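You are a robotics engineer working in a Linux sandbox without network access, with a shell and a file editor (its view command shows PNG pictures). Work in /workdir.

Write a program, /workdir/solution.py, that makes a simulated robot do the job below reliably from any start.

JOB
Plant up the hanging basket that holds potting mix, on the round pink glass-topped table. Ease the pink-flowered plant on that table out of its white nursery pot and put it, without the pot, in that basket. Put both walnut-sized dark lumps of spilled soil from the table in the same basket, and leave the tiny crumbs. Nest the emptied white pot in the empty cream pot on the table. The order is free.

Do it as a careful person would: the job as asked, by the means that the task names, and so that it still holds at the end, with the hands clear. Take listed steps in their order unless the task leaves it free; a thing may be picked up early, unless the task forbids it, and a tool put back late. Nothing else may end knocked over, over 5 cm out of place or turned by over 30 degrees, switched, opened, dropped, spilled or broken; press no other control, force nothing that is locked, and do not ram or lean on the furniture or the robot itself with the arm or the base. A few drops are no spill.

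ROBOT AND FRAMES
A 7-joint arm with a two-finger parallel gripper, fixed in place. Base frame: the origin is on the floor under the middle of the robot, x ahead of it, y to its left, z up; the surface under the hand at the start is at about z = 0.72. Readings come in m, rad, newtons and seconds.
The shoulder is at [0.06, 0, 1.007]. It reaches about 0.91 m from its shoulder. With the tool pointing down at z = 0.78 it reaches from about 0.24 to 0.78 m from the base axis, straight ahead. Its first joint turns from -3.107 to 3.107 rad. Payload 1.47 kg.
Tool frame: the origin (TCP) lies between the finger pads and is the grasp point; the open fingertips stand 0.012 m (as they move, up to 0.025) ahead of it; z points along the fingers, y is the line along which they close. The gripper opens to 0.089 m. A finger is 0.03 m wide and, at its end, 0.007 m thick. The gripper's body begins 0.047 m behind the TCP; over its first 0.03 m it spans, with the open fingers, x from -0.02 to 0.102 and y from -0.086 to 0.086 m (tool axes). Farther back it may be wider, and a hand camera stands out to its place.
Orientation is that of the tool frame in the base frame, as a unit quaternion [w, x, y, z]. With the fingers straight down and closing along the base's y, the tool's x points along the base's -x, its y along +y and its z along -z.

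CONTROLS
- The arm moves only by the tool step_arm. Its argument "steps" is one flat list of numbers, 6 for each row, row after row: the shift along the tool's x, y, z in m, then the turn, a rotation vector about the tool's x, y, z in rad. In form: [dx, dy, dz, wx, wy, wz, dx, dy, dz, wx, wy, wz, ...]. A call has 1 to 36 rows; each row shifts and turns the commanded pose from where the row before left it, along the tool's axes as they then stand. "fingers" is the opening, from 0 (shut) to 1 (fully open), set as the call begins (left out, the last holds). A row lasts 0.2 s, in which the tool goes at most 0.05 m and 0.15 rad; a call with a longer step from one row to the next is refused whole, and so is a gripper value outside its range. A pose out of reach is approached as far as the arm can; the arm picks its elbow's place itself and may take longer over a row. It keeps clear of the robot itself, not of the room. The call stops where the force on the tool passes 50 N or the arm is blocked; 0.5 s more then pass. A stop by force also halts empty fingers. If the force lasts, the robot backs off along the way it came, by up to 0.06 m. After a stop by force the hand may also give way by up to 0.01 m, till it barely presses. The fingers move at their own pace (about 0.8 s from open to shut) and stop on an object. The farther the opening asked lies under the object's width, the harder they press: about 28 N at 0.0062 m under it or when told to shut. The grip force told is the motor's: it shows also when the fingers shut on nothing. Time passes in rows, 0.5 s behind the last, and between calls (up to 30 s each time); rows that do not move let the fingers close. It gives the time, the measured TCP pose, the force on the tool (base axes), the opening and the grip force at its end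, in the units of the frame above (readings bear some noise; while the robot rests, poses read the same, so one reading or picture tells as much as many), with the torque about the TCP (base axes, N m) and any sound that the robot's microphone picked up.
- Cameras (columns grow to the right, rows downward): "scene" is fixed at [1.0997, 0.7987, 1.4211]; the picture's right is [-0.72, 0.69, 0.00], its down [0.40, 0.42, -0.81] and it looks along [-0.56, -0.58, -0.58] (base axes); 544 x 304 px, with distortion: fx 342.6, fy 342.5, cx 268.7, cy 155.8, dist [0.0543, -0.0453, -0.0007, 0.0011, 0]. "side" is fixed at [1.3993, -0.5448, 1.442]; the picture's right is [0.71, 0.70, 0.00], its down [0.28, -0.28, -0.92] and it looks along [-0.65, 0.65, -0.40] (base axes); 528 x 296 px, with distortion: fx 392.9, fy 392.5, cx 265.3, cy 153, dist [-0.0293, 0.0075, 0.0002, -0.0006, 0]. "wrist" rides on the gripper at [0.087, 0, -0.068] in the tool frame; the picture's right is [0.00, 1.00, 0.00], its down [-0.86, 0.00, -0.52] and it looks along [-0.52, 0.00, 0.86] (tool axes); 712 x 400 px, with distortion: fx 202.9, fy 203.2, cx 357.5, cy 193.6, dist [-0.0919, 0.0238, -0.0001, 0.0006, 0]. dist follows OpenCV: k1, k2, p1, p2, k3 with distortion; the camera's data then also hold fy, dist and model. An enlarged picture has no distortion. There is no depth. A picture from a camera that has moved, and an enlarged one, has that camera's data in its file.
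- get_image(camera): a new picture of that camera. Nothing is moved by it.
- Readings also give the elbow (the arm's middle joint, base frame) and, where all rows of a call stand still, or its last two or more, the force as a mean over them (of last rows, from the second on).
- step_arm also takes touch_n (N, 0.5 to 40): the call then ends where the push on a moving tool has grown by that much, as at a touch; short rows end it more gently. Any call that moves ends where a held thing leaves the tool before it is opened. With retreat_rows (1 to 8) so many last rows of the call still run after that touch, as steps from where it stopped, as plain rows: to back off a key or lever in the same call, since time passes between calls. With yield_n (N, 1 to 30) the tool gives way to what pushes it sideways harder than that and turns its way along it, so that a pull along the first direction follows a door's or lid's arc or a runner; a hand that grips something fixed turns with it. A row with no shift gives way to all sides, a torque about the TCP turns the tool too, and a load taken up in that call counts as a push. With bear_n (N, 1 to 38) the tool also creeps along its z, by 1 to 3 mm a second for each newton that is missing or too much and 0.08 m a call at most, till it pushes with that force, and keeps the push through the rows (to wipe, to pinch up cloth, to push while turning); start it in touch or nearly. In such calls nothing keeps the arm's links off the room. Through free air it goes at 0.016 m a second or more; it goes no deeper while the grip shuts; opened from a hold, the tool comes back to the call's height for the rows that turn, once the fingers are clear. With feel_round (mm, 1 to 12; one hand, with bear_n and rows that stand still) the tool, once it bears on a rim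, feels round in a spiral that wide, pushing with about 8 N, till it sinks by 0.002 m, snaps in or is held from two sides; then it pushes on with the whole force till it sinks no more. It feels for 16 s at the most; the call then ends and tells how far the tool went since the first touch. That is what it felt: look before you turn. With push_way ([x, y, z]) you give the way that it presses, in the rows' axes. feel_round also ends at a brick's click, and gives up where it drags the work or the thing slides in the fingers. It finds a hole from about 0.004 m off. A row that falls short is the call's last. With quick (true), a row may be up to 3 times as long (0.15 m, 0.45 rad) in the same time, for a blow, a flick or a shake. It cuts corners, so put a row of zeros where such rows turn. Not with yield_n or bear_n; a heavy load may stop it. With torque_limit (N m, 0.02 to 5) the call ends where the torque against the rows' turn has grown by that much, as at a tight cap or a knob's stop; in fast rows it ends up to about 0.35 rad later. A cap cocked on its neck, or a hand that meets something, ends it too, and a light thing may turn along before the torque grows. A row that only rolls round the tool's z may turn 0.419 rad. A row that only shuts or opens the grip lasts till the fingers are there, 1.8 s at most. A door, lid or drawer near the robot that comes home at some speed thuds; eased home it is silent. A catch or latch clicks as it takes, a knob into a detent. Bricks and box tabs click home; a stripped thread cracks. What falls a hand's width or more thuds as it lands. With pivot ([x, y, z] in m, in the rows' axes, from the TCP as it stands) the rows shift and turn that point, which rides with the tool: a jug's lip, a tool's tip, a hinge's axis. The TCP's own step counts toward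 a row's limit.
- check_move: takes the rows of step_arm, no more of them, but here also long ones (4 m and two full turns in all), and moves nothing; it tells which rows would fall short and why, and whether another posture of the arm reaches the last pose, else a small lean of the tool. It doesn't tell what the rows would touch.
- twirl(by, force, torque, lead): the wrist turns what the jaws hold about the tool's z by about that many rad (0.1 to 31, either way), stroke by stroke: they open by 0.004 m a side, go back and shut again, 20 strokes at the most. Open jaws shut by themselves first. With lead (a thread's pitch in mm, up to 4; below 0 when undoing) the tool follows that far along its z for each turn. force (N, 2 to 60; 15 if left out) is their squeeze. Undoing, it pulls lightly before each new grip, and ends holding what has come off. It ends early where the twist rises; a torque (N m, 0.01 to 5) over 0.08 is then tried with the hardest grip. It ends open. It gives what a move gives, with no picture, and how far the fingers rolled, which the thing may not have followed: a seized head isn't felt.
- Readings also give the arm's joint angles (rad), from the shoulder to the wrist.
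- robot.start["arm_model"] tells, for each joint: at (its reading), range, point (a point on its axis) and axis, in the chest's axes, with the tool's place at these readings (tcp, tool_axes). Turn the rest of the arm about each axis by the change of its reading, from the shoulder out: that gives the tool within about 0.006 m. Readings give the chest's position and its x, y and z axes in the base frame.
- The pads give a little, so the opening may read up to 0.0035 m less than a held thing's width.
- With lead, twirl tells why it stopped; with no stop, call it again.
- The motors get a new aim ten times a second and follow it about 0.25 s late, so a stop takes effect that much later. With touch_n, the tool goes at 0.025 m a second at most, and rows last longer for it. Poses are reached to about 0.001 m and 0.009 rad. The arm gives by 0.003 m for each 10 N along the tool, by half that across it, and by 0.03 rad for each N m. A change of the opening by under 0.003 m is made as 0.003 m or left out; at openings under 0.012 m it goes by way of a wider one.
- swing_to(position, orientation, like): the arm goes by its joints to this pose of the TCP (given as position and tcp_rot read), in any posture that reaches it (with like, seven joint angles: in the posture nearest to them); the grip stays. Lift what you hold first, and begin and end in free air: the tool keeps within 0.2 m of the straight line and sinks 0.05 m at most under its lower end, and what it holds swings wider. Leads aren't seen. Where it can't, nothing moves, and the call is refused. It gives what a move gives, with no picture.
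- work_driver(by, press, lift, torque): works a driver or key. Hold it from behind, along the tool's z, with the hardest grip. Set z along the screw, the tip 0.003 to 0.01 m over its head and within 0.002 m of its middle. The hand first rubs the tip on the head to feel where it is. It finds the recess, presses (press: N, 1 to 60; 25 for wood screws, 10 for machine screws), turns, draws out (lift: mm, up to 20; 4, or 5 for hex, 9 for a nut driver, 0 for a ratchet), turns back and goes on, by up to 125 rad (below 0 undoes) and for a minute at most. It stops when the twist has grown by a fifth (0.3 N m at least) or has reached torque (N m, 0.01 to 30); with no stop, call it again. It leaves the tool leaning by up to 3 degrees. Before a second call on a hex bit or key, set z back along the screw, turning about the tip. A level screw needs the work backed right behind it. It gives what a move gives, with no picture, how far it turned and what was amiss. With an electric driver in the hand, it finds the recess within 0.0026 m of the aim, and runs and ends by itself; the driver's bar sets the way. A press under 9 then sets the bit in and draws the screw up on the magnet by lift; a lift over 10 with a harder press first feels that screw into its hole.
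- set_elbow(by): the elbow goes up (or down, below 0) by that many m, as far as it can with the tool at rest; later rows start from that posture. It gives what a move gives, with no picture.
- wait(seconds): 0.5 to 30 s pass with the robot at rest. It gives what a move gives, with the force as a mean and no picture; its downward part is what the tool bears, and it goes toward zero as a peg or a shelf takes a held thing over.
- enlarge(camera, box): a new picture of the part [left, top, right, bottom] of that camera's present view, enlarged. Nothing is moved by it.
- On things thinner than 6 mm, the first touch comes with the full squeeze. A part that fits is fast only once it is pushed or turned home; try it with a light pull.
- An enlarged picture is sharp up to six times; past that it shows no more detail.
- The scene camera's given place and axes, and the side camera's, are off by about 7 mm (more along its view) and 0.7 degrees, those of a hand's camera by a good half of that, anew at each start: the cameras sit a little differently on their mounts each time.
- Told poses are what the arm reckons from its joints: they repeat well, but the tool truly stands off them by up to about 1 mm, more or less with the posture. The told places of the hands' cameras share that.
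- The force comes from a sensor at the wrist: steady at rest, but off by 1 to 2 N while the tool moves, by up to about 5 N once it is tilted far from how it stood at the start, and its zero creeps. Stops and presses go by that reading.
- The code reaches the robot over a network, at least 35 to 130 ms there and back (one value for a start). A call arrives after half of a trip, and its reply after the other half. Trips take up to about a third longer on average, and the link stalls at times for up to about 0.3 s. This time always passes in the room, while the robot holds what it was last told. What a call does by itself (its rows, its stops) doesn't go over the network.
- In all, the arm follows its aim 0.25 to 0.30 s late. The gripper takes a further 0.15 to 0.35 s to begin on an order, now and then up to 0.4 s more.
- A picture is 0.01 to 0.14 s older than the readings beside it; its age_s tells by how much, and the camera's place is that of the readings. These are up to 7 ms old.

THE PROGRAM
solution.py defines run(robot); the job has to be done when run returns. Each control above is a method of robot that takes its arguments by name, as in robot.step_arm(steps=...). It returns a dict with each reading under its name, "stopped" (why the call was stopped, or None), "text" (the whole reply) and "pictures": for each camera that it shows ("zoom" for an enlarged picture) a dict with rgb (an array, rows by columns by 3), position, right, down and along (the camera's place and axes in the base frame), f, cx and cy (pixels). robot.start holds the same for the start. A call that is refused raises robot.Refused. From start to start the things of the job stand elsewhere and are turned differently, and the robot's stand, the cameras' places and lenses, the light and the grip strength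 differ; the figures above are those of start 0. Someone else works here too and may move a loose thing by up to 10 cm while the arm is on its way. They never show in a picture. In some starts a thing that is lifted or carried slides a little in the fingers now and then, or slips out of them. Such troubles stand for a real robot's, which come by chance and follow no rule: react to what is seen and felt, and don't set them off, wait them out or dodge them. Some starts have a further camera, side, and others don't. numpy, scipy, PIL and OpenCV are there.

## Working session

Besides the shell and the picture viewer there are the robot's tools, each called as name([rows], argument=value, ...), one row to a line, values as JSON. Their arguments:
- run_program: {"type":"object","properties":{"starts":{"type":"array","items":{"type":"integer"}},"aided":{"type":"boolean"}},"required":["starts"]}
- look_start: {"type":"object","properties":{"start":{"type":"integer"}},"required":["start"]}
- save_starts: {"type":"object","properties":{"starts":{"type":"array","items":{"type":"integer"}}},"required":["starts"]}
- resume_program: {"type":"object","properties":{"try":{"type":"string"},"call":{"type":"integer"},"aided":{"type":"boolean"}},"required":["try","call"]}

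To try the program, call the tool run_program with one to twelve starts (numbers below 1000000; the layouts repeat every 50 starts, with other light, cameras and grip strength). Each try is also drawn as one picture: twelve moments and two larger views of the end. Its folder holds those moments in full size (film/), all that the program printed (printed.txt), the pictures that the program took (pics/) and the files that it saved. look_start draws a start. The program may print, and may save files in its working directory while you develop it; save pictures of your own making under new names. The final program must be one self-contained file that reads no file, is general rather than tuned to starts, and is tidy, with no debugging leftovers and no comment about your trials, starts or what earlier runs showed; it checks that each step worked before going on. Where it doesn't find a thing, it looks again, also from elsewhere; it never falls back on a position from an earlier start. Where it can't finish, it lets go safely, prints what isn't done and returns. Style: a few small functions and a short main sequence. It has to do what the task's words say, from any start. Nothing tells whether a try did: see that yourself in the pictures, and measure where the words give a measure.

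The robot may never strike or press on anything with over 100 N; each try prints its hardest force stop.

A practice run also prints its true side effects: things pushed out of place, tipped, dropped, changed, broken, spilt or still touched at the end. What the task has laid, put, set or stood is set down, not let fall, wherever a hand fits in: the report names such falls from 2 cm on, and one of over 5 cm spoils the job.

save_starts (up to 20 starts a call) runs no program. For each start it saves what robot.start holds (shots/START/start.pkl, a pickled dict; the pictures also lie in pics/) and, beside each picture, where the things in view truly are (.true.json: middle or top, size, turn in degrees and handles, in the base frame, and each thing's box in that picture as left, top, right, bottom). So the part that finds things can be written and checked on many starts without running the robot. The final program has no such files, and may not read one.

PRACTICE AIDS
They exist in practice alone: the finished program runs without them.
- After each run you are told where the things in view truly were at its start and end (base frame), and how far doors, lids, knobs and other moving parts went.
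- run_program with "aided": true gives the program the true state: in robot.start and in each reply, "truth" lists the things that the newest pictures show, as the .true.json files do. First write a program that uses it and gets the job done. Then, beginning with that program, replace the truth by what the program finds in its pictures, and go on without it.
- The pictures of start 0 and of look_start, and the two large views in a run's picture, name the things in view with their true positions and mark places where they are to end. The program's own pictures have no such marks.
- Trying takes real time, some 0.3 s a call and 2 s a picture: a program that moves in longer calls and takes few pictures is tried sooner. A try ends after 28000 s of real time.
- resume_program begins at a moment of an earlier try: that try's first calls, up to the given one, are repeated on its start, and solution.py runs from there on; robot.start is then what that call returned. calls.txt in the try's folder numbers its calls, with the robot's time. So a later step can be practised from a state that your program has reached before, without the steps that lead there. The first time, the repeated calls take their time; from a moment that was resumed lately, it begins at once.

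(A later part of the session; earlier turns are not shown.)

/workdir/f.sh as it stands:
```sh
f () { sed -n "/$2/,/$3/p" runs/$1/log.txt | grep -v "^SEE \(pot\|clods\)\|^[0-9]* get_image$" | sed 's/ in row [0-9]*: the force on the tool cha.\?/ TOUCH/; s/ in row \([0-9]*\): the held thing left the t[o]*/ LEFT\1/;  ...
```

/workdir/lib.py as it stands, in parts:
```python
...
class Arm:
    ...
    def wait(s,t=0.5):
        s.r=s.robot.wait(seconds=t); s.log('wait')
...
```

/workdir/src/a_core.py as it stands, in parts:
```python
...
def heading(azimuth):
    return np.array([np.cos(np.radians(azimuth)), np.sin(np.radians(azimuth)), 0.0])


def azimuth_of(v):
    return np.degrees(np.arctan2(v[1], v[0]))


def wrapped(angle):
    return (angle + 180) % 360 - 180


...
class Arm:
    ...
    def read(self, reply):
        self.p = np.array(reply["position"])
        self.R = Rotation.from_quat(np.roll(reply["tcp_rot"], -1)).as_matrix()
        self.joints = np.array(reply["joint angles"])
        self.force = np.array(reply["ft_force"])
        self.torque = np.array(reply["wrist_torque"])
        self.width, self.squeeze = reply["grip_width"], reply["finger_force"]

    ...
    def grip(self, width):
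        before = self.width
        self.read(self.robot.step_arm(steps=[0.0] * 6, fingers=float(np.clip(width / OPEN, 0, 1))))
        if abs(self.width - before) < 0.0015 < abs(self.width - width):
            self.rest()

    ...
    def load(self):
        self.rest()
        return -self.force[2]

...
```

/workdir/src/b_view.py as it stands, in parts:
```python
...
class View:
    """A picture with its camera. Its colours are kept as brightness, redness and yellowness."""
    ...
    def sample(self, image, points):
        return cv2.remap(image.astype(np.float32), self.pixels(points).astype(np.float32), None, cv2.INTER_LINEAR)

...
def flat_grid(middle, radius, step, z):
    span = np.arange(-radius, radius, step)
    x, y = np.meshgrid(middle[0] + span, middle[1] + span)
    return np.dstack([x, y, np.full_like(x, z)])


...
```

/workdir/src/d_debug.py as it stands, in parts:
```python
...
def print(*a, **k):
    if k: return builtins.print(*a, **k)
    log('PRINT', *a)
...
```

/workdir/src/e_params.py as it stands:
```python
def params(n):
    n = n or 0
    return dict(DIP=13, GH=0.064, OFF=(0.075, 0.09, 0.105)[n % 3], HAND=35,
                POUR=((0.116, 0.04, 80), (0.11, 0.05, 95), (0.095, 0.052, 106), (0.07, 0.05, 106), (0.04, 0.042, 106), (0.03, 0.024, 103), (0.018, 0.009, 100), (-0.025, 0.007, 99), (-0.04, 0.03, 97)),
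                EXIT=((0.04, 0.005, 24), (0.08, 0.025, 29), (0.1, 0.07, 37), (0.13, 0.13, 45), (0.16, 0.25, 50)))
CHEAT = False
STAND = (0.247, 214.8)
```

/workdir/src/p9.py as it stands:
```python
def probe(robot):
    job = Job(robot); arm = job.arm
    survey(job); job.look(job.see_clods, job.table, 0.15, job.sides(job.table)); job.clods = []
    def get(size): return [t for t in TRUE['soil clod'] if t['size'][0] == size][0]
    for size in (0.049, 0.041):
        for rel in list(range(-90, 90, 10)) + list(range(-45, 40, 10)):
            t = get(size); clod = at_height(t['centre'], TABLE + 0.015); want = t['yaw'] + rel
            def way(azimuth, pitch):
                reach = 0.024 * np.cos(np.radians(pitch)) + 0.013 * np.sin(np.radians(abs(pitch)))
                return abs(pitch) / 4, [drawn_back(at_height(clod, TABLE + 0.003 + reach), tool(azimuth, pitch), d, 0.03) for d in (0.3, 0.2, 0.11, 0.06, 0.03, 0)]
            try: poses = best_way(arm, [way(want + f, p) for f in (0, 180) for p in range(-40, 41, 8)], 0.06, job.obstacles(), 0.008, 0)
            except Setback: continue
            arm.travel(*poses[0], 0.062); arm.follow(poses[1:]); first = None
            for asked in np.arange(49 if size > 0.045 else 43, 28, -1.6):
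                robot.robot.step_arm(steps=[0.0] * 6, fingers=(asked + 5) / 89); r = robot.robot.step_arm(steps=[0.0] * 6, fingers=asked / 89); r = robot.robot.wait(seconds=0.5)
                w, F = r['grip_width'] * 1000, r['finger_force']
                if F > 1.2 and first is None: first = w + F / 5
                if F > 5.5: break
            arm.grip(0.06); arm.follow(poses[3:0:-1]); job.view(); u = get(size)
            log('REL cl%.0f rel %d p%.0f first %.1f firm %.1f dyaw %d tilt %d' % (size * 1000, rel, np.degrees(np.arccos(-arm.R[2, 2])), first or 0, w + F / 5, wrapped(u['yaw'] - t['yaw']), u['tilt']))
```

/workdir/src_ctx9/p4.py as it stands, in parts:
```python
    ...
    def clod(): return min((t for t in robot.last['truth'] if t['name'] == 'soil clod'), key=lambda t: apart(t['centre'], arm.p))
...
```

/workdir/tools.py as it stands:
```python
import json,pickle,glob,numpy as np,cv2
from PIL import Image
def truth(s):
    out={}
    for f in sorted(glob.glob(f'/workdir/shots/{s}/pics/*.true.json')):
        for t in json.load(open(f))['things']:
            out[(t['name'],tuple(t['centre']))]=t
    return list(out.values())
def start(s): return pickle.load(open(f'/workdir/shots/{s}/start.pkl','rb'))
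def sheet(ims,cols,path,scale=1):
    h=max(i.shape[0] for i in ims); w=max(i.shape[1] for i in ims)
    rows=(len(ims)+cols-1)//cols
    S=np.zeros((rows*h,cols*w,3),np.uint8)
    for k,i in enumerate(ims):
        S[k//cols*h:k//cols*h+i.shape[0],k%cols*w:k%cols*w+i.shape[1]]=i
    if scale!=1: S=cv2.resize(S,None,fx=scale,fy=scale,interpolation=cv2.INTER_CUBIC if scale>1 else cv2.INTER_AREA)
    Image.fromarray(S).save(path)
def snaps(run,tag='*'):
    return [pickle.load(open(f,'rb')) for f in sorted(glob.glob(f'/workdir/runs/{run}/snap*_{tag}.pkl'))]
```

run_program(starts=[21], aided=true)

```text
start 21: the program ran to its end; ended at 1626 s after 1325 calls; force stops 0; side effects: soil clod broken; soil clod broken; picture: runs/099_start21/film.png
truly, at the start (base frame, m): pink calibrachoa plant middle [0.378, 0.193, 0.776], turned -45.0 degrees; planted hanging basket middle [0.643, 0.415, 0.798], turned -35.0 degrees; soil clod middle [0.469, 0.043, 0.736], turned 85.0 degrees; soil clod middle [0.537, 0.111, 0.732], turned 132.0 degrees; pink calibrachoa nursery pot middle [0.378, 0.193, 0.781], turned -165.0 degrees; spare nursery pot middle [0.672, 0.092, 0.781], turned -45.0 degrees; pink calibrachoa shoots middle [0.383, 0.132, 0.896], turned to 0.1 degrees (shut 0.0, open -50.0); pink calibrachoa shoots middle [0.438, 0.189, 0.904], turned to 0.1 degrees (shut 0.0, open -50.0); pink calibrachoa shoots middle [0.307, 0.202, 0.874], turned to 0.2 degrees (shut 0.0, open -50.0); pink calibrachoa shoots middle [0.376, 0.256, 0.901], turned to 0.2 degrees (shut 0.0, open -50.0); plant label middle [0.382, 0.409, 0.89], turned 51.0 degrees; plant food jar lid middle [0.36, 0.428, 0.88], turned -39.0 degrees
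truly, at the end (base frame, m): pink calibrachoa plant middle [0.378, 0.193, 0.776], turned -45.0 degrees; planted hanging basket middle [0.643, 0.415, 0.798], turned -35.0 degrees; soil clod middle [0.484, 0.031, 0.736], turned 76.0 degrees; soil clod middle [0.532, 0.11, 0.732], turned 129.0 degrees; pink calibrachoa nursery pot middle [0.378, 0.193, 0.781], turned -165.0 degrees; spare nursery pot middle [0.672, 0.092, 0.781], turned -45.0 degrees; pink calibrachoa shoots middle [0.438, 0.189, 0.904], turned to 0.1 degrees (shut 0.0, open -50.0); pink calibrachoa shoots middle [0.383, 0.132, 0.896], turned to -0.4 degrees (shut 0.0, open -50.0); pink calibrachoa shoots middle [0.376, 0.256, 0.901], turned to 0.2 degrees (shut 0.0, open -50.0); pink calibrachoa shoots middle [0.307, 0.202, 0.874], turned to 0.2 degrees (shut 0.0, open -50.0); plant label middle [0.382, 0.409, 0.89], turned 51.0 degrees; plant food jar lid middle [0.36, 0.428, 0.88], turned -39.0 degrees; basket hanger cord middle [0.462, 0.427, 0.723]; plant food jar middle [0.36, 0.428, 0.803], turned -39.0 degrees
truly, parts that move: pink calibrachoa shoots turns from 0 (shut) to -50 (open) degrees: 0.1 at the start, -0.4 to 0.1 on the way, -0.4 at the end; pink calibrachoa shoots turns from 0 (shut) to -50 (open) degrees: 0.1 at the start, 0.1 to 0.1 on the way, 0.1 at the end; pink calibrachoa shoots turns from 0 (shut) to -50 (open) degrees: 0.2 at the start, 0.2 to 0.2 on the way, 0.2 at the end; pink calibrachoa shoots turns from 0 (shut) to -50 (open) degrees: 0.2 at the start, 0.2 to 0.2 on the way, 0.2 at the end
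```

```bash
cd /workdir; grep -h "^REL" runs/099_*/log.txt | cut -c5- | sed 's/first //;s/firm //;s/dyaw //;s/tilt /t/' | paste - - -
```

```text
cl49 rel -90 p24 48.2 48.5 1 t0	cl49 rel -80 p32 47.3 47.6 0 t0	cl49 rel -40 p40 44.2 43.9 0 t0
cl49 rel -30 p32 45.1 44.9 -1 t0	cl49 rel -20 p24 44.8 44.6 0 t0	cl49 rel -10 p8 42.5 42.4 -3 t0
cl49 rel 0 p8 38.8 38.8 -2 t0	cl49 rel 10 p8 39.5 40.2 -1 t0	cl49 rel 20 p8 39.4 39.8 -1 t0
cl49 rel 30 p8 35.6 35.7 1 t0	cl49 rel 40 p8 36.6 37.1 3 t0	cl49 rel 50 p8 41.3 40.8 2 t0
cl49 rel 60 p8 44.0 44.1 0 t0	cl49 rel 70 p8 43.4 43.2 1 t0	cl49 rel 80 p8 44.3 44.0 1 t0
cl49 rel -45 p40 41.9 42.1 -2 t0	cl49 rel -35 p32 41.9 42.2 0 t0	cl49 rel -25 p16 41.6 41.5 -2 t0
cl49 rel -15 p8 38.7 38.5 -1 t1	cl49 rel -5 p0 34.3 35.1 -7 t1	cl49 rel 5 p0 35.1 35.3 0 t1
cl49 rel 15 p0 33.0 32.9 -1 t0	cl49 rel 25 p0 31.7 31.7 0 t0	cl49 rel 35 p0 32.9 32.9 3 t0
cl41 rel -50 p40 37.3 37.6 -1 t0	cl41 rel -40 p24 37.0 37.4 0 t0	cl41 rel -30 p16 30.7 30.7 -3 t0
cl41 rel -20 p8 31.7 32.0 1 t0	cl41 rel -10 p8 33.9 34.1 1 t0	cl41 rel 0 p8 34.9 34.9 0 t0
cl41 rel 80 p16 41.3 40.8 0 t0	cl41 rel -45 p32 33.3 33.6 -1 t0	cl41 rel -35 p16 30.6 30.6 -5 t0
cl41 rel -25 p16 30.5 30.5 2 t0	cl41 rel -15 p8 33.1 33.2 1 t0	cl41 rel -5 p16 34.3 34.7 0 t0
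cl41 rel 5 p16 34.8 35.3 2 t0		
```

```bash
cd /workdir; cat > tc.py <<'E'
from vt import *
import pickle,glob
fs=sorted(glob.glob('runs/09[017]_*/zoom*.pkl')); seen={}
for f in fs:
    z=pickle.load(open(f,'rb')); k=(f.split('/')[1].split('_')[1], z['truth']['size'][0])
    if k not in seen and z['truth']['tilt']==0: seen[k]=z
rels=np.arange(-90,90,10)
for size in (0.041,0.049):
  for mode in (4,12):
    out=[];ang=[];S4=[]
    for k,z in seen.items():
        if k[1]!=size or k==('start16',0.049): continue
        view=View(z['zoom']); clod=z['clod']
        grid = flat_grid(clod, 0.05, 0.0007, clod[2])
        distance, yellow = np.linalg.norm(grid - clod, axis=2), view.sample(view.colours[2], grid)
        edge = (np.median(yellow[distance < 0.012]) + np.median(yellow[np.abs(distance - 0.04) < 0.005])) / 2
        brown = cv2.morphologyEx(((yellow > edge) & (distance < 0.033)).astype(np.uint8), cv2.MORPH_OPEN, cv2.getStructuringElement(cv2.MORPH_ELLIPSE,(mode,mode)))
        P=grid[brown>0]; out.append([np.ptp(P@heading(z['truth']['yaw']+r+90))*1000 for r in rels])
        filled = cv2.fillConvexPoly(brown, cv2.convexHull(cv2.findNonZero(brown)), 1); e,V=np.linalg.eigh(np.cov(grid[filled > 0][:, :2].T))
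        ang.append(wrapped(2*(azimuth_of(V[:,1])-z['truth']['yaw']))/2); S4.append(4000*np.sqrt(e))
    out=np.array(out); print(size,mode,'\n',np.round(out.mean(0)).astype(int),'\n sd',out.std(0).mean().round(1),'ang',np.round(ang).astype(int),np.mean(S4,0),np.std(S4,0))
print(rels)
E
python3 tc.py
```

```text
0.041 4 
 [45 44 43 42 42 40 40 40 41 41 41 40 38 39 41 43 44 45] 
 sd 0.9 ang [-5 12 20  6  8  3  2  1  2  9 13  9 20] [38.893 43.412] [0.744 0.858]
0.041 12 
 [38 37 37 38 39 38 38 37 35 35 35 36 35 35 36 37 38 39] 
 sd 1.1 ang [ 3  9 13  0 10 -4 22 22 12 13 30 51 18] [34.936 38.076] [1.126 0.954]
0.049 4 
 [51 51 50 49 49 49 49 48 46 44 46 49 50 50 50 50 50 50] 
 sd 1.5 ang [  7   6  -4  -3  13 -28  12  13] [46.005 51.036] [0.66  1.405]
0.049 12 
 [39 39 40 41 42 42 42 42 41 40 39 38 39 39 39 38 39 39] 
 sd 2.4 ang [50 55 37 54 57 11 54 53] [37.626 41.499] [2.511 2.   ]
[-90 -80 -70 -60 -50 -40 -30 -20 -10   0  10  20  30  40  50  60  70  80]
```

```bash
cd /workdir; . ./f.sh; f 091_start16 "SEE cl49" "PHASE grasp_potted" 22; ./b.sh a_core.py b_view.py c_task.py e_params.py d_debug.py p0.py; cat src/p0.py
```

```text
SEE cl49 46x53 a50
way gap 11 grasp_clod
51 (445 30 1070) F0,0,-0 w88.5/0 
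52 (445 30 1003) F-0,0,-0 w61.6/0 
53 (429 118 795) F-0,0,0 w61.6/0 
54 (429 118 795) F-0,0,0 w61.6/0 
56 (422 157 750) F-0,-0,0 w61.6/0 
57 (422 157 751) F-1,-0,2 w40.9/14  cl49(421 157 736 t0 y40)
SEE g34.4:40.9/14
PHASE carry_clod
way gap 8 carry_clod
way gap 12 carry_clod
58 (548 197 930) F0,0,-1 w40.3/10  cl49(547 197 915 t0 y40)
59 (549 466 880) F-0,0,-0 w40.0/10  cl49(559 468 869 t40 y131)
60 (550 466 842) F0,0,-0 w40.0/10 TOUCHcl49(559 468 831 t40 y131) cl41(572 510 799 t50 y-51)
61 (550 466 843) F0,0,0 w40.0/10 
62 (549 466 838) F0,0,0 w39.2/8 TOUCH cl49(559 467 827 t40 y133)
63 (550 466 839) F-0,0,0 w39.2/9 
64 (550 466 839) F-0,0,0 w49.3/0  cl49(569 488 812 t58 y168) cl41(570 509 797 t58 y-44)
65 (549 466 931) F0,0,0 w49.3/0 
66 (504 427 1068) F-0,1,-0 w49.3/0  cl49(569 488 812 t55 y159)
67 (596 198 1070) F-0,0,-0 w49.3/0 
def probe(robot): robot.wait(seconds=1)
```

resume_program(try="091_start16", call=58, aided=false)

```text
start 16: the program ran to its end; ended at 96 s after 1 calls; force stops 0; side effects: soil clod broken; soil clod is still touched; picture: runs/100_start16/film.png
truly, at the start (base frame, m): pink calibrachoa plant middle [0.378, 0.264, 0.776], turned -45.0 degrees; planted hanging basket middle [0.643, 0.485, 0.798], turned -35.0 degrees; soil clod middle [0.424, 0.157, 0.736], turned 39.0 degrees; soil clod middle [0.522, 0.2, 0.732], turned -127.0 degrees; pink calibrachoa nursery pot middle [0.378, 0.264, 0.781], turned -165.0 degrees; spare nursery pot middle [0.672, 0.163, 0.781], turned -45.0 degrees; pink calibrachoa shoots middle [0.383, 0.202, 0.896], turned to 0.1 degrees (shut 0.0, open -50.0); pink calibrachoa shoots middle [0.438, 0.26, 0.904], turned to 0.1 degrees (shut 0.0, open -50.0); pink calibrachoa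 shoots middle [0.307, 0.273, 0.874], turned to 0.2 degrees (shut 0.0, open -50.0); pink calibrachoa shoots middle [0.376, 0.327, 0.901], turned to 0.2 degrees (shut 0.0, open -50.0)
truly, at the end (base frame, m): pink calibrachoa plant middle [0.378, 0.264, 0.776], turned -45.0 degrees; planted hanging basket middle [0.643, 0.485, 0.798], turned -35.0 degrees; soil clod middle [0.547, 0.198, 0.915], turned 40.0 degrees; soil clod middle [0.573, 0.511, 0.799], turned -52.0 degrees; pink calibrachoa nursery pot middle [0.378, 0.264, 0.781], turned -165.0 degrees; spare nursery pot middle [0.672, 0.163, 0.781], turned -45.0 degrees; pink calibrachoa shoots middle [0.438, 0.26, 0.904], turned to 0.1 degrees (shut 0.0, open -50.0); pink calibrachoa shoots middle [0.383, 0.202, 0.896], turned to 0.1 degrees (shut 0.0, open -50.0); pink calibrachoa shoots middle [0.376, 0.327, 0.901], turned to 0.2 degrees (shut 0.0, open -50.0); pink calibrachoa shoots middle [0.307, 0.273, 0.874], turned to 0.2 degrees (shut 0.0, open -50.0); soil crumb middle [0.305, 0.274, 0.725], turned -45.0 degrees; plant label middle [0.382, 0.48, 0.89], turned 51.0 degrees; plant food jar lid middle [0.36, 0.499, 0.88], turned -39.0 degrees; basket hanger cord middle [0.462, 0.498, 0.723]; plant food jar middle [0.36, 0.499, 0.803], turned -39.0 degrees
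truly, parts that move: pink calibrachoa shoots turns from 0 (shut) to -50 (open) degrees: 0.1 at the start, 0.1 to 0.1 on the way, 0.1 at the end; pink calibrachoa shoots turns from 0 (shut) to -50 (open) degrees: 0.1 at the start, 0.1 to 0.1 on the way, 0.1 at the end; pink calibrachoa shoots turns from 0 (shut) to -50 (open) degrees: 0.2 at the start, 0.2 to 0.2 on the way, 0.2 at the end; pink calibrachoa shoots turns from 0 (shut) to -50 (open) degrees: 0.2 at the start, 0.2 to 0.2 on the way, 0.2 at the end
```

```bash
cd /workdir; cat > tc.py <<'E'
from vt import *
import pickle,glob
from PIL import Image
fs=sorted(glob.glob('runs/09[017]_*/zoom*.pkl')); seen={}
for f in fs:
    z=pickle.load(open(f,'rb')); k=(f.split('/')[1].split('_')[1], z['truth']['size'][0])
    if k not in seen and z['truth']['tilt']==0: seen[k]=z
cols=[]
for k,z in seen.items():
    if k[1]!=0.049: continue
    view=View(z['zoom']); clod=z['clod']; yaw=z['truth']['yaw']
    s=np.arange(-0.036,0.036,0.0005); x,y=np.meshgrid(s,-s); grid=clod+x[...,None]*heading(yaw)+y[...,None]*heading(yaw+90)
    b,r,ye=[view.sample(c,grid) for c in view.colours]; rgb=np.dstack([view.sample(z['zoom']['rgb'][...,i],grid) for i in range(3)])
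    g=lambda a,sc: np.dstack([np.clip(128+sc*(a-np.median(a)),0,255)]*3)
    cols.append(np.vstack([np.clip(rgb*1.8,0,255),g(ye,1200),g(r,900)])); print(k[0],end=' ')
Image.fromarray(np.hstack(cols).astype(np.uint8)).save('v/z.png')
E
python3 tc.py
```

```text
start14 start15 start16 start19 start20 start21 start0 start3 start4 
```

View /workdir/v/z.png

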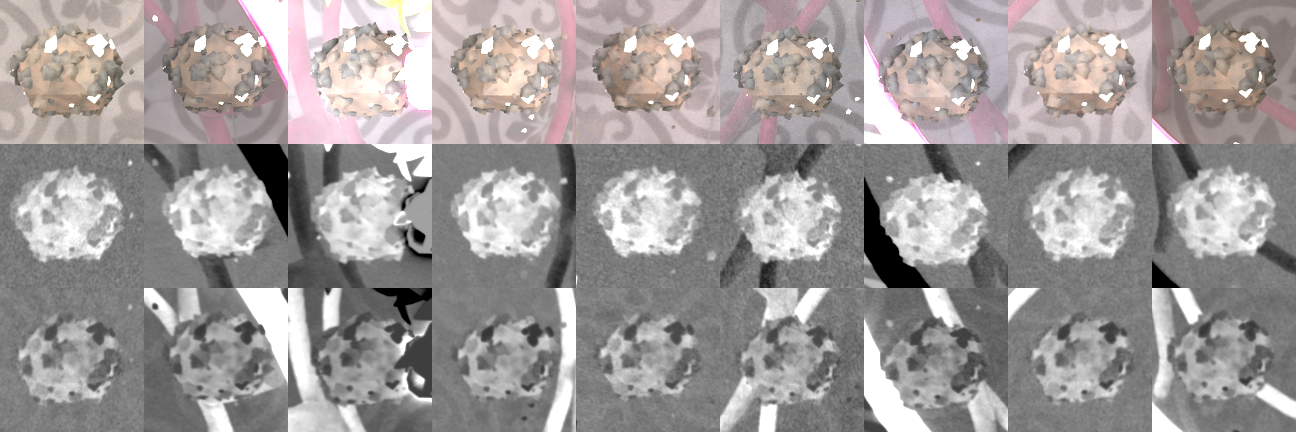

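```bash
cd /workdir; cat > tc.py <<'E'
from vt import *
import pickle,glob
fs=sorted(glob.glob('runs/09[0179]_*/zoom*.pkl')); seen={}
for f in fs:
    z=pickle.load(open(f,'rb')); k=(f.split('/')[1], z['truth']['size'][0])
    if k not in seen and z['truth']['tilt']==0: seen[k]=z
for size in (0.041,0.049):
  for th,op,pc in ((0.5,4,50),(0.3,4,65),(0.22,4,65),(0.22,7,65),(0.15,7,65)):
    out=[];ang=[];S4=[]
    for k,z in seen.items():
        if k[1]!=size or (k[0][4:],k[1])==('start16',0.049): continue
        view=View(z['zoom']); clod=z['clod']
        grid = flat_grid(clod, 0.05, 0.0007, clod[2])
        distance, yellow = np.linalg.norm(grid - clod, axis=2), cv2.blur(view.sample(view.colours[2], grid),(2,2))
        glass=np.percentile(yellow[np.abs(distance - 0.04) < 0.005],pc)
        edge = glass+th*(np.median(yellow[distance < 0.012])-glass)
        brown = cv2.morphologyEx(((yellow > edge) & (distance < 0.035)).astype(np.uint8), cv2.MORPH_OPEN, cv2.getStructuringElement(cv2.MORPH_ELLIPSE,(op,op)))
        n,lab,st,_=cv2.connectedComponentsWithStats(brown); brown=(lab==1+st[1:,4].argmax()).astype(np.uint8)
        filled = cv2.fillConvexPoly(brown, cv2.convexHull(cv2.findNonZero(brown)), 1); e,V=np.linalg.eigh(np.cov(grid[filled > 0][:, :2].T))
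        ang.append(wrapped(2*(azimuth_of(V[:,1])-z['truth']['yaw']))/2); S4.append(4000*np.sqrt(e))
    print(size,th,op,'ang',np.round(ang).astype(int),np.mean(S4,0).round(1),np.std(S4,0).round(1))
E
python3 tc.py
```

```text
0.041 0.5 4 ang [ 5 10 18  4  2  7  1  7 16  2  5  6 11 12  1 13  8 22] [39.2 43.6] [0.9 0.8]
0.041 0.3 4 ang [ 0 10  8  4  8  8  1 13  9  8  8  8  9 14  4 11 13 18] [41.  45.1] [0.8 0.6]
0.041 0.22 4 ang [ 2  8 11  4  6  6  2 12 10  9 10  3 10  9  6  7 11 17] [41.7 45.6] [0.7 0.7]
0.041 0.22 7 ang [ 1 13 14  7  3  4  2 11 12  1 13  5  8 10  0 10 12 15] [41.1 45.5] [0.8 0.7]
0.041 0.15 7 ang [ 2 11  9  3  2  3  5 16  9  7 12  4 10  7  5 12  8 14] [41.8 46. ] [0.7 0.7]
0.049 0.5 4 ang [ 7  4 -4  8  1  5  8  9  8  6 14  9] [45.9 50.7] [0.8 1.1]
0.049 0.3 4 ang [-2 -2 -2 -2  1 -5 -5 -6 -4 -1  1  1] [47.1 52.9] [0.8 1.2]
0.049 0.22 4 ang [-1 -1 -3 -2  1 -3  2 -8 -4  0  0  3] [47.6 53.9] [0.7 1.1]
0.049 0.22 7 ang [-1 -3 -4 -2  1 -5 -4 -5 -4 -3  0  1] [47.  53.5] [0.8 1.2]
0.049 0.15 7 ang [-1 -2 -7 -3  0 -1 -3 -7 -4 -2  1  0] [47.5 54.3] [0.8 1.1]
```

```bash
cd /workdir; python3 - <<'E'
s=open('src/p9.py').read()
s=s.replace("list(range(-90, 90, 10)) + list(range(-45, 40, 10))","(8, 0, 16, 24, 32, 40, -8, -16, -24, 50, -35, 65, -50, -70, 90, 8)")
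a=s.index("            for asked in"); b=s.index("            arm.grip(0.06)")
s=s[:a]+"""            asked = (34 if -5 < rel < 45 else 38 if abs(rel) < 60 else 40.5) if size > 0.045 else 31 if abs(rel) < 60 else 33
            robot.robot.step_arm(steps=[0.0] * 6, fingers=(asked + 12) / 89); a = robot.robot.step_arm(steps=[0.0] * 6, fingers=asked / 89); r = robot.robot.wait(seconds=0.5)
            w, F = r['grip_width'] * 1000, r['finger_force']; first = F + 100 * bool(a['stopped'])
"""+s[b:]
open('src/p9.py','w').write(s)
E
./b.sh a_core.py b_view.py c_task.py e_params.py d_debug.py p9.py
```

```text
(no output)
```

run_program(starts=[14,18], aided=true)

```text
start 14: the program ran to its end; ended at 305 s after 213 calls; force stops 0; side effects: none; picture: runs/101_start14/film.png
truly, at the start (base frame, m): pink calibrachoa plant middle [0.378, 0.264, 0.776], turned -45.0 degrees; planted hanging basket middle [0.643, 0.485, 0.798], turned -35.0 degrees; soil clod middle [0.523, 0.216, 0.736], turned 147.0 degrees; soil clod middle [0.58, 0.115, 0.732], turned 89.0 degrees; pink calibrachoa nursery pot middle [0.378, 0.264, 0.781], turned -165.0 degrees; spare nursery pot middle [0.672, 0.163, 0.781], turned -45.0 degrees; pink calibrachoa shoots middle [0.438, 0.26, 0.904], turned to 0.1 degrees (shut 0.0, open -50.0); pink calibrachoa shoots middle [0.383, 0.202, 0.896], turned to 0.1 degrees (shut 0.0, open -50.0); pink calibrachoa shoots middle [0.376, 0.327, 0.901], turned to 0.2 degrees (shut 0.0, open -50.0); pink calibrachoa shoots middle [0.307, 0.273, 0.874], turned to 0.2 degrees (shut 0.0, open -50.0); plant label middle [0.382, 0.48, 0.89], turned 51.0 degrees; plant food jar lid middle [0.36, 0.499, 0.88], turned -39.0 degrees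; plant food jar middle [0.36, 0.499, 0.803], turned -39.0 degrees; soil crumb middle [0.304, 0.411, 0.724], turned -45.0 degrees
truly, at the end (base frame, m): pink calibrachoa plant middle [0.373, 0.314, 0.776], turned -30.0 degrees; planted hanging basket middle [0.643, 0.485, 0.798], turned -35.0 degrees; soil clod middle [0.529, 0.216, 0.736], turned 149.0 degrees; soil clod middle [0.58, 0.115, 0.732], turned 88.0 degrees; pink calibrachoa nursery pot middle [0.374, 0.312, 0.781], turned -150.0 degrees; spare nursery pot middle [0.672, 0.163, 0.781], turned -45.0 degrees; pink calibrachoa shoots middle [0.395, 0.257, 0.896], turned to -0.2 degrees (shut 0.0, open -50.0); pink calibrachoa shoots middle [0.433, 0.327, 0.903], turned to 0.7 degrees (shut 0.0, open -50.0); pink calibrachoa shoots middle [0.303, 0.304, 0.873], turned to 0.6 degrees (shut 0.0, open -50.0); pink calibrachoa shoots middle [0.355, 0.375, 0.901], turned to 0.4 degrees (shut 0.0, open -50.0); plant label middle [0.382, 0.48, 0.89], turned 51.0 degrees
truly, parts that move: pink calibrachoa shoots turns from 0 (shut) to -50 (open) degrees: 0.1 at the start, 0.1 to 0.1 on the way, 0.1 at the end; pink calibrachoa shoots turns from 0 (shut) to -50 (open) degrees: 0.1 at the start, 0.1 to 0.1 on the way, 0.1 at the end; pink calibrachoa shoots turns from 0 (shut) to -50 (open) degrees: 0.2 at the start, 0.2 to 0.2 on the way, 0.2 at the end; pink calibrachoa shoots turns from 0 (shut) to -50 (open) degrees: 0.2 at the start, 0.2 to 0.2 on the way, 0.2 at the end; pink calibrachoa shoots turns from 0 (shut) to -50 (open) degrees: -0.2 at the start, -0.2 to -0.2 on the way, -0.2 at the end; pink calibrachoa shoots turns from 0 (shut) to -50 (open) degrees: 0.7 at the start, 0.7 to 0.7 on the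 way, 0.7 at the end; pink calibrachoa shoots turns from 0 (shut) to -50 (open) degrees: 0.6 at the start, 0.6 to 0.6 on the way, 0.6 at the end; pink calibrachoa shoots turns from 0 (shut) to -50 (open) degrees: 0.4 at the start, 0.4 to 0.4 on the way, 0.4 at the end

start 18: the program ran to its end; ended at 364 s after 257 calls; force stops 0; side effects: none; picture: runs/101_start18/film.png
truly, at the start (base frame, m): pink calibrachoa plant middle [0.378, 0.193, 0.776], turned -45.0 degrees; planted hanging basket middle [0.643, 0.415, 0.798], turned -35.0 degrees; soil clod middle [0.382, 0.036, 0.737], turned 28.0 degrees; soil clod middle [0.484, 0.034, 0.732], turned 70.0 degrees; pink calibrachoa nursery pot middle [0.378, 0.193, 0.781], turned -165.0 degrees; spare nursery pot middle [0.672, 0.092, 0.781], turned -45.0 degrees; pink calibrachoa shoots middle [0.383, 0.132, 0.896], turned to 0.1 degrees (shut 0.0, open -50.0); pink calibrachoa shoots middle [0.438, 0.189, 0.904], turned to 0.1 degrees (shut 0.0, open -50.0); pink calibrachoa shoots middle [0.376, 0.256, 0.901], turned to 0.2 degrees (shut 0.0, open -50.0); pink calibrachoa shoots middle [0.307, 0.202, 0.874], turned to 0.2 degrees (shut 0.0, open -50.0); plant label middle [0.382, 0.409, 0.89], turned 51.0 degrees; plant food jar lid middle [0.36, 0.428, 0.88], turned -39.0 degrees
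truly, at the end (base frame, m): pink calibrachoa plant middle [0.378, 0.193, 0.776], turned -45.0 degrees; planted hanging basket middle [0.643, 0.415, 0.798], turned -35.0 degrees; soil clod middle [0.382, 0.037, 0.737], turned 39.0 degrees; soil clod middle [0.479, 0.034, 0.732], turned 71.0 degrees; pink calibrachoa nursery pot middle [0.378, 0.193, 0.781], turned -165.0 degrees; spare nursery pot middle [0.672, 0.092, 0.781], turned -45.0 degrees; pink calibrachoa shoots middle [0.383, 0.132, 0.896], turned to 0.1 degrees (shut 0.0, open -50.0); pink calibrachoa shoots middle [0.438, 0.189, 0.904], turned to 0.1 degrees (shut 0.0, open -50.0); pink calibrachoa shoots middle [0.376, 0.256, 0.901], turned to 0.2 degrees (shut 0.0, open -50.0); pink calibrachoa shoots middle [0.307, 0.202, 0.874], turned to 0.2 degrees (shut 0.0, open -50.0); plant label middle [0.382, 0.409, 0.89], turned 51.0 degrees; plant food jar lid middle [0.36, 0.428, 0.88], turned -39.0 degrees; plant food jar middle [0.36, 0.428, 0.803], turned -39.0 degrees
truly, parts that move: pink calibrachoa shoots turns from 0 (shut) to -50 (open) degrees: 0.1 at the start, 0.1 to 0.1 on the way, 0.1 at the end; pink calibrachoa shoots turns from 0 (shut) to -50 (open) degrees: 0.1 at the start, 0.1 to 0.1 on the way, 0.1 at the end; pink calibrachoa shoots turns from 0 (shut) to -50 (open) degrees: 0.2 at the start, 0.2 to 0.2 on the way, 0.2 at the end; pink calibrachoa shoots turns from 0 (shut) to -50 (open) degrees: 0.2 at the start, 0.2 to 0.2 on the way, 0.2 at the end
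```

```bash
cd /workdir; for s in 14 18; do grep -h "^REL" runs/101_start$s/log.txt | cut -c5- | sed 's/first /F/;s/firm /W/;s/dyaw //;s/tilt /t/' | paste - - -; done; grep -n " pl(" runs/101_start14/log.txt | cut -c1-160 | head; grep -n "F[-0-9]*[0-9][0-9],\|F[-0-9]*,-\?[3-9]" runs/101_start14/log.txt | head -5 | cut -c1-120
```

```text
cl49 rel 40 p16 F7.9 W39.6 4 t0	cl49 rel -16 p16 F8.6 W43.7 -1 t0	cl49 rel -24 p24 F8.9 W44.2 -1 t0
cl49 rel 50 p24 F8.6 W44.1 1 t0	cl49 rel -35 p42 F8.2 W44.0 0 t0	cl49 rel -50 p40 F8.6 W44.9 -1 t0
cl41 rel 8 p40 F10.0 W38.4 0 t0	cl41 rel 0 p32 F9.4 W38.3 0 t0	cl41 rel 16 p40 F9.6 W37.9 -1 t0
cl41 rel -8 p16 F8.5 W37.3 0 t0	cl41 rel -16 p8 F7.0 W36.2 1 t0	cl41 rel -24 p8 F5.0 W34.6 0 t0
cl41 rel 50 p16 F4.8 W34.6 3 t0	cl41 rel -35 p8 F3.8 W34.4 -5 t0	cl41 rel 65 p16 F8.4 W39.3 2 t0
cl41 rel -50 p16 F10.6 W38.5 -1 t0	cl41 rel -70 p40 F8.1 W39.2 0 t0	cl41 rel 8 p40 F9.4 W37.5 0 t0
cl49 rel 16 p40 F6.8 W38.8 1 t7	cl49 rel 24 p32 F7.3 W38.6 0 t7	cl49 rel 32 p24 F6.7 W38.0 0 t7
cl49 rel 40 p24 F7.7 W38.9 0 t7	cl49 rel 50 p24 F1.9 W39.0 10 t7	cl49 rel 65 p24 F6.6 W45.4 0 t7
cl49 rel 90 p40 F8.8 W46.7 0 t6	cl49 rel 8 p40 F6.9 W38.5 0 t6	cl41 rel 8 p8 F11.3 W37.8 0 t0
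cl41 rel 0 p8 F9.4 W37.4 0 t0	cl41 rel 16 p8 F11.4 W37.8 1 t0	cl41 rel 24 p8 F9.4 W37.0 0 t0
cl41 rel 32 p8 F6.6 W35.6 0 t0	cl41 rel 40 p8 F7.3 W36.2 -1 t0	cl41 rel -8 p16 F8.9 W36.9 1 t0
cl41 rel -16 p24 F6.7 W35.6 0 t0	cl41 rel -24 p40 F4.5 W33.7 0 t0	cl41 rel 50 p8 F6.6 W36.0 0 t0
cl41 rel 65 p8 F8.3 W38.8 1 t0	cl41 rel -70 p16 F9.5 W39.3 0 t0	cl41 rel 90 p8 F9.6 W39.7 0 t0
cl41 rel 8 p8 F9.6 W37.4 -1 t0		
2:1 (445 445 1070) F-0,-0,-0 w88.8/0 j 0.8 0.1 -1.4  pl(378 264 776 t0 y-45) bk(643 485 798 t0 y-35) cl49(523 216 736 t0 y147) cl41(580 115 732 t0 y89) pot(378 
165:147 (581 115 749) F0,-1,1 w63.2/0 j 0.9 -0.6 -2.2  pl(373 314 776 t0 y-30) pot(374 312 781 t0 y-150)
```

```bash
cd /workdir
. ./f.sh; f 091_start20 "SEE g32.2" "SEE cl49" 22 130; echo; f 091_start14 "PHASE right_pot" "PHASE pinch" 20 170
```

```text
SEE g32.2:36.1/8
PHASE carry_clod
way gap 13 carry_clod
way gap 6 carry_clod
29 (522 61 930) F0,0,0 w36.1/9  cl41(521 62 916 t0 y43)
30 (588 487 930) F0,-0,-0 w36.1/8  cl41(590 484 915 t12 y121) out of reach, approached as far as the arm can=row 19 (row 19: the a
PRINT gather_clod: the arm fell short
PHASE stand_clear
31 (589 487 824) F2,-1,1 w36.1/8 TOUCHcl41(590 485 810 t11 y118)
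32 (588 488 824) F0,-0,1 w50.4/0  cl41(596 479 800 t29 y126)
33 (562 500 960) F1,0,0 w50.7/0  cl41(596 480 800 t34 y129)
34 (494 440 1072) F0,-0,1 w50.7/0 
35 (622 161 1070) F-0,0,0 w50.7/0 
36 (622 161 1070) F-0,0,-0 w88.8/0 
37 (622 161 1070) F-0,0,-0 w88.8/0 
39 (484 423 1070) F0,-0,0 w88.8/0 
40 (484 422 1070) F0,0,-0 w88.8/0 
41 (484 422 1070) F0,-0,0 w88.8/0 
PHASE grasp_clod
43 (611 99 1070) F0,-0,0 w88.8/0 
44 (612 100 1070) F-0,0,0 w88.8/0 
45 (612 100 1070) F-0,0,0 w88.8/0 

PHASE right_pot
149 (481 -10 819) F-0,-0,-0 w79.2/2  pot(469 18 791 t95 y-175)
150 (556 85 784) F0,-1,6 w80.0/4  pl(388 138 769 t70 y-22) pot(547 131 766 t83 y-173) sh[-14]
151 (556 85 783) F1,-0,6 w80.0/4  sh[-14]
PHASE stand_pot
152 (555 84 783) F0,-0,-0 w80.8/5 TOUCH sh[-14]
153 (555 84 783) F0,-0,0 w88.8/0  sh[-14]
154 (557 76 775) F0,-0,-0 w88.8/0  sh[-14]
155 (573 -4 775) F0,-0,0 w88.8/0  sh[-14]
156 (581 -34 984) F0,-0,0 w88.8/0  sh[-14]
157 (581 -34 1070) F0,0,-0 w88.8/0  sh[-14]
158 (598 166 1070) F-0,0,0 w88.8/0  sh[-14]
159 (598 164 1070) F-0,-0,0 w88.8/0  sh[-14]
160 (598 164 1070) F-0,-0,1 w88.8/0  sh[-14]
161 get_image sh[-14]
162 (615 87 1071) F-0,0,0 w88.8/0  sh[-14]
163 (614 88 1069) F-0,-0,0 w88.8/0  sh[-14]
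164 (614 88 1069) F0,-0,0 w88.8/0  sh[-14]
165 get_image sh[-14]
PHASE pinch_pot
```

```bash
cd /workdir; . ./f.sh; f 091_start14 "PHASE grasp_potted" "PHASE right_pot" 42 150 | tail -26; for r in 091_start16 091_start21 090_start18; do f $r "PHASE right_pot" "PHASE stand_pot" 20 150; done; grep -o "'text': .\{0,400\}" runs/091_start20/log.txt | head -2
```

```text
PHASE grasp_potted
124 (505 123 1071) F-0,0,0 w88.8/0 
125 (506 120 1047) F-0,-0,1 w0.0/18 
126 (478 152 788) F-0,0,-1 w0.0/18 
127 (478 151 788) F0,0,-0 w0.0/18 
129 (430 208 758) F-0,0,-0 w0.0/18 
130 (431 208 758) F-0,0,-0 w0.0/18 
132 (431 208 758) F-0,0,-0 w88.8/0 
133 (405 234 758) F0,0,-0 w88.8/0 
134 (379 263 760) F0,-0,-1 w89.2/0  pl(369 275 779 t5 y-45) cl41(569 511 800 t74 y148) pot(369 274 784 t4 y-165)
135 (379 263 760) F0,0,-0 w87.2/20 
136 (378 263 780) F-0,0,-4 w87.2/20  pl(368 275 799 t5 y-45) pot(368 274 803 t4 y-165)
137 (378 263 780) F0,0,-4 w87.2/20 
PHASE pour
138 (404 76 780) F0,0,-0 w88.0/21  pl(391 91 787 t19 y-42) pot(392 91 792 t18 y-162)
139 (400 122 795) F0,-0,-3 w89.6/23  pl(399 140 786 t70 y-38) pot(399 144 790 t70 y166) sh[-17]
140 (406 133 802) F0,1,-3 w85.6/15  pl(400 151 786 t80 y-31) cl41(569 511 800 t71 y152) pot(402 154 788 t80 y159) sh[-28]
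141 (409 140 836) F0,0,-3 w84.4/12  pl(403 161 814 t92 y-24) pot(402 158 816 t92 y155) sh[-29, -12]
142 (409 140 852) F-0,0,-2 w83.6/11  pl(409 176 821 t97 y-25) pot(401 155 829 t98 y150) sh[-22, -11]
143 (399 116 849) F-0,1,-2 w82.8/9  pl(415 174 815 t93 y-32) pot(391 133 825 t94 y149) sh[-13]
144 (388 89 842) F-0,1,-2 w82.8/8  pl(413 162 807 t88 y-34) pot(379 105 817 t95 y149)
145 (382 76 820) F-0,0,-2 w82.0/8  pl(406 150 789 t78 y-38) pot(372 93 794 t99 y153)
146 (375 61 802) F-1,1,1 w81.6/6  pl(408 149 775 t72 y-41) pot(366 81 776 t94 y152) sh[-11]
147 (359 21 798) F0,1,-0 w80.8/6  pl(407 130 773 t73 y-38) pot(351 44 771 t86 y148) sh[-16]
148 (351 4 818) F-0,1,-1 w80.4/4  pl(395 133 770 t69 y-39) pot(341 28 789 t91 y152)
PHASE right_pot
PHASE right_pot
116 (466 -7 819) F-0,0,-0 w83.2/12  pot(468 24 823 t53 y165)
117 (541 83 781) F-0,0,0 w83.2/12  pot(539 100 807 t2 y167)
118 (541 84 781) F-0,0,0 w83.2/11 
PHASE stand_pot
PHASE right_pot
116 (464 -71 819) F1,1,-0 w82.0/11  pot(469 -45 831 t63 y170)
117 (544 19 781) F2,2,-0 w82.0/11  pot(542 26 809 t13 y172)
118 (543 20 781) F2,2,-1 w82.0/11 
PHASE stand_pot
PHASE right_pot
141 (468 -75 820) F-0,0,0 w81.9/11  pot(471 -47 828 t58 y-171) sh[-12]
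142 (542 16 780) F-1,0,-1 w81.9/10  pot(540 28 807 t8 y-157) sh[-12]
143 (542 16 780) F-1,1,-1 w81.9/10  sh[-12]
PHASE stand_pot
```

View /workdir/runs/091_start21/film.png

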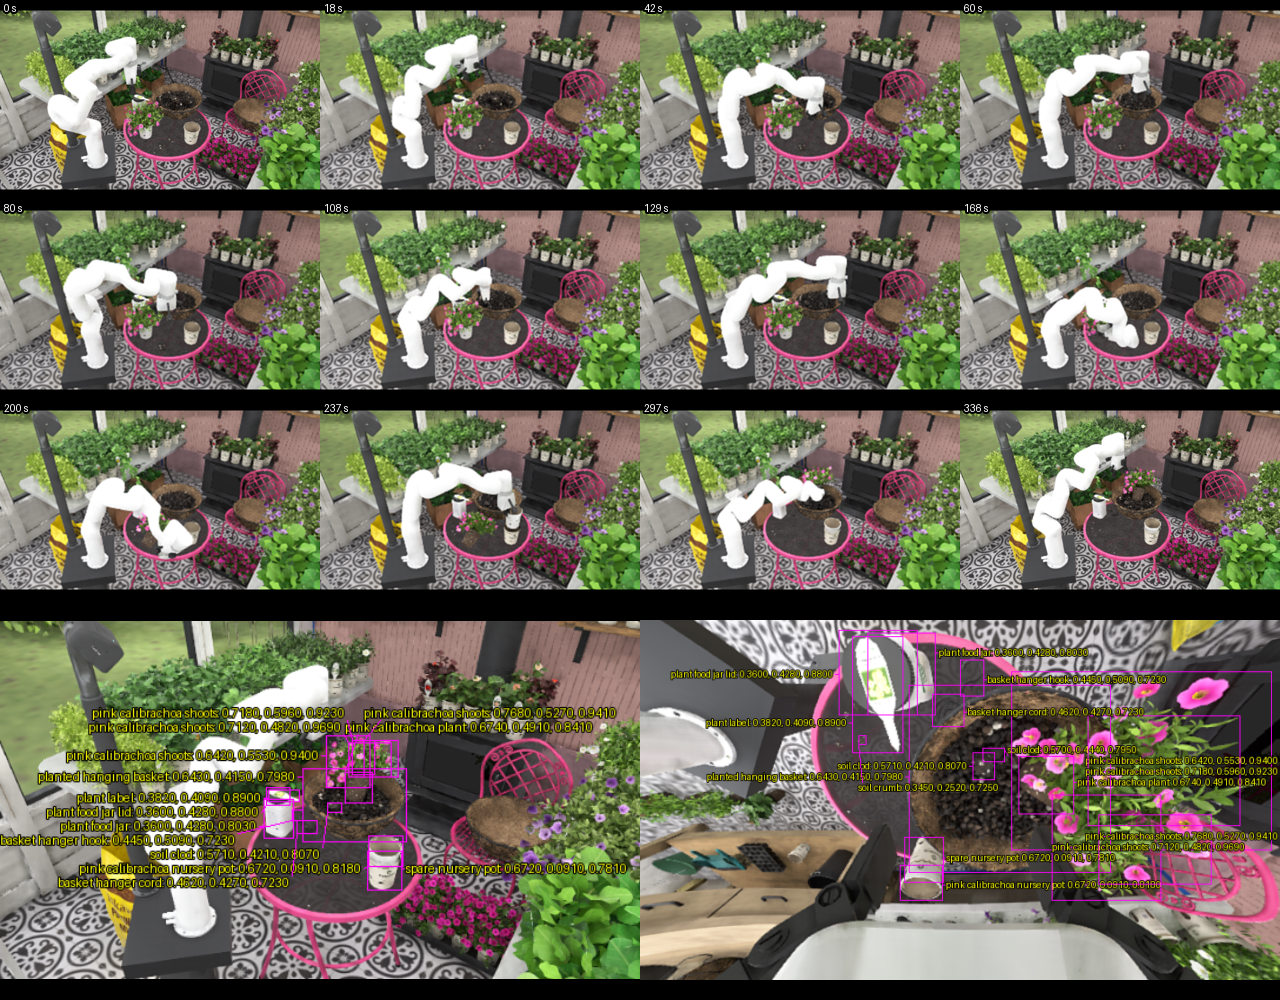

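```bash
cd /workdir; sed -n 155,168p runs/101_start14/log.txt | cut -c1-150; echo; . ./f.sh; f 091_start21 "PHASE pour" "PHASE right_pot" 12 150; for d in runs/09[01]_*; do echo -n "${d#runs/}: "; grep -c "left the t" $d/log.txt | tr '\n' ' '; awk '/^PHASE/ {p=$2} /left the t/ {printf "%s ", p}' $d/log.txt; echo; done
```

```text
138 (573 110 1048) F0,-1,1 w62.4/0 j 0.2 -0.0 2.6 
139 (581 114 750) F0,-0,1 w62.4/0 j 0.1 0.1 2.3 
140 (580 114 750) F0,-0,1 w60.0/0 j 0.1 0.1 2.3 
141 (574 110 948) F0,-1,0 w60.0/0 j 0.2 -0.0 2.5 
142 (574 110 948) F0,-0,1 w60.0/0 j 0.2 -0.0 2.5 
REL cl41 rel -50 p16 first 10.6 firm 38.5 dyaw -1 tilt 0
way gap 19 probe
144 (573 110 1069) F-0,-0,1 w60.0/0 j 0.2 -0.0 2.6 
145 (562 108 1070) F0,-1,1 w60.0/0 j 0.2 -0.0 -0.3 
146 (561 108 1042) F0,-1,1 w63.2/0 j 0.2 -0.0 -0.3 
147 (581 115 749) F0,-1,1 w63.2/0 j 0.9 -0.6 -2.2  pl(373 314 776 t0 y-30) pot(374 312 781 t0 y-150)
148 (579 114 749) F-0,-1,1 w59.6/0 j 0.9 -0.6 -2.2 
149 (562 109 942) F0,-1,1 w59.6/0 j 0.5 -0.3 -0.5 
150 (562 109 942) F-0,-1,1 w59.6/0 j 0.5 -0.3 -0.5 

PHASE pour
105 (389 20 779) F2,2,-4 w86.5/22  pl(383 27 800 t6 y-43) pot(385 26 804 t5 y-163)
106 (391 65 795) F1,1,-4 w88.8/28  pl(397 86 800 t59 y-53) pot(398 87 805 t59 y163)
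107 (396 76 803) F1,1,-3 w88.8/28  pl(403 97 799 t81 y-33) pot(405 100 803 t81 y158) sh[-25]
108 (399 83 836) F1,1,-2 w88.5/27  pl(407 105 827 t96 y-18) pot(407 107 830 t96 y155) sh[-32]
109 (399 82 852) F1,1,-2 w83.2/15  pl(421 132 830 t100 y-30) pot(406 104 840 t103 y149) sh[-12]
110 (388 60 849) F1,1,-2 w83.2/14  pl(416 127 823 t97 y-28) pot(395 82 838 t103 y149) sh[-15]
111 (375 33 842) F1,1,-2 w83.2/15  pl(416 121 812 t90 y-31) pot(382 55 830 t103 y149)
112 (369 20 820) F1,1,-2 w83.2/15  pl(411 110 798 t82 y-34) pot(376 43 809 t100 y150)
113 (362 6 801) F1,1,-2 w83.2/15  pl(407 100 786 t77 y-36) pot(370 30 792 t97 y151)
114 (343 -33 798) F1,1,1 w83.2/15  pl(399 103 770 t69 y-44) cl41(572 448 795 t74 y175) pot(349 -9 788 t105 y156)
115 (336 -49 818) F1,1,-0 w83.2/15  pot(342 -25 808 t103 y157)
090_start14: 0 
090_start15: 0 
090_start16: 1 carry_clod 
090_start17: 0 
090_start18: 1 bed_in 
090_start19: 2 carry_clod bed_in 
091_start14: 0 
091_start15: 2 carry_clod carry_clod 
091_start16: 0 
091_start20: 0 
091_start21: 0 
091_start22: 0 
```

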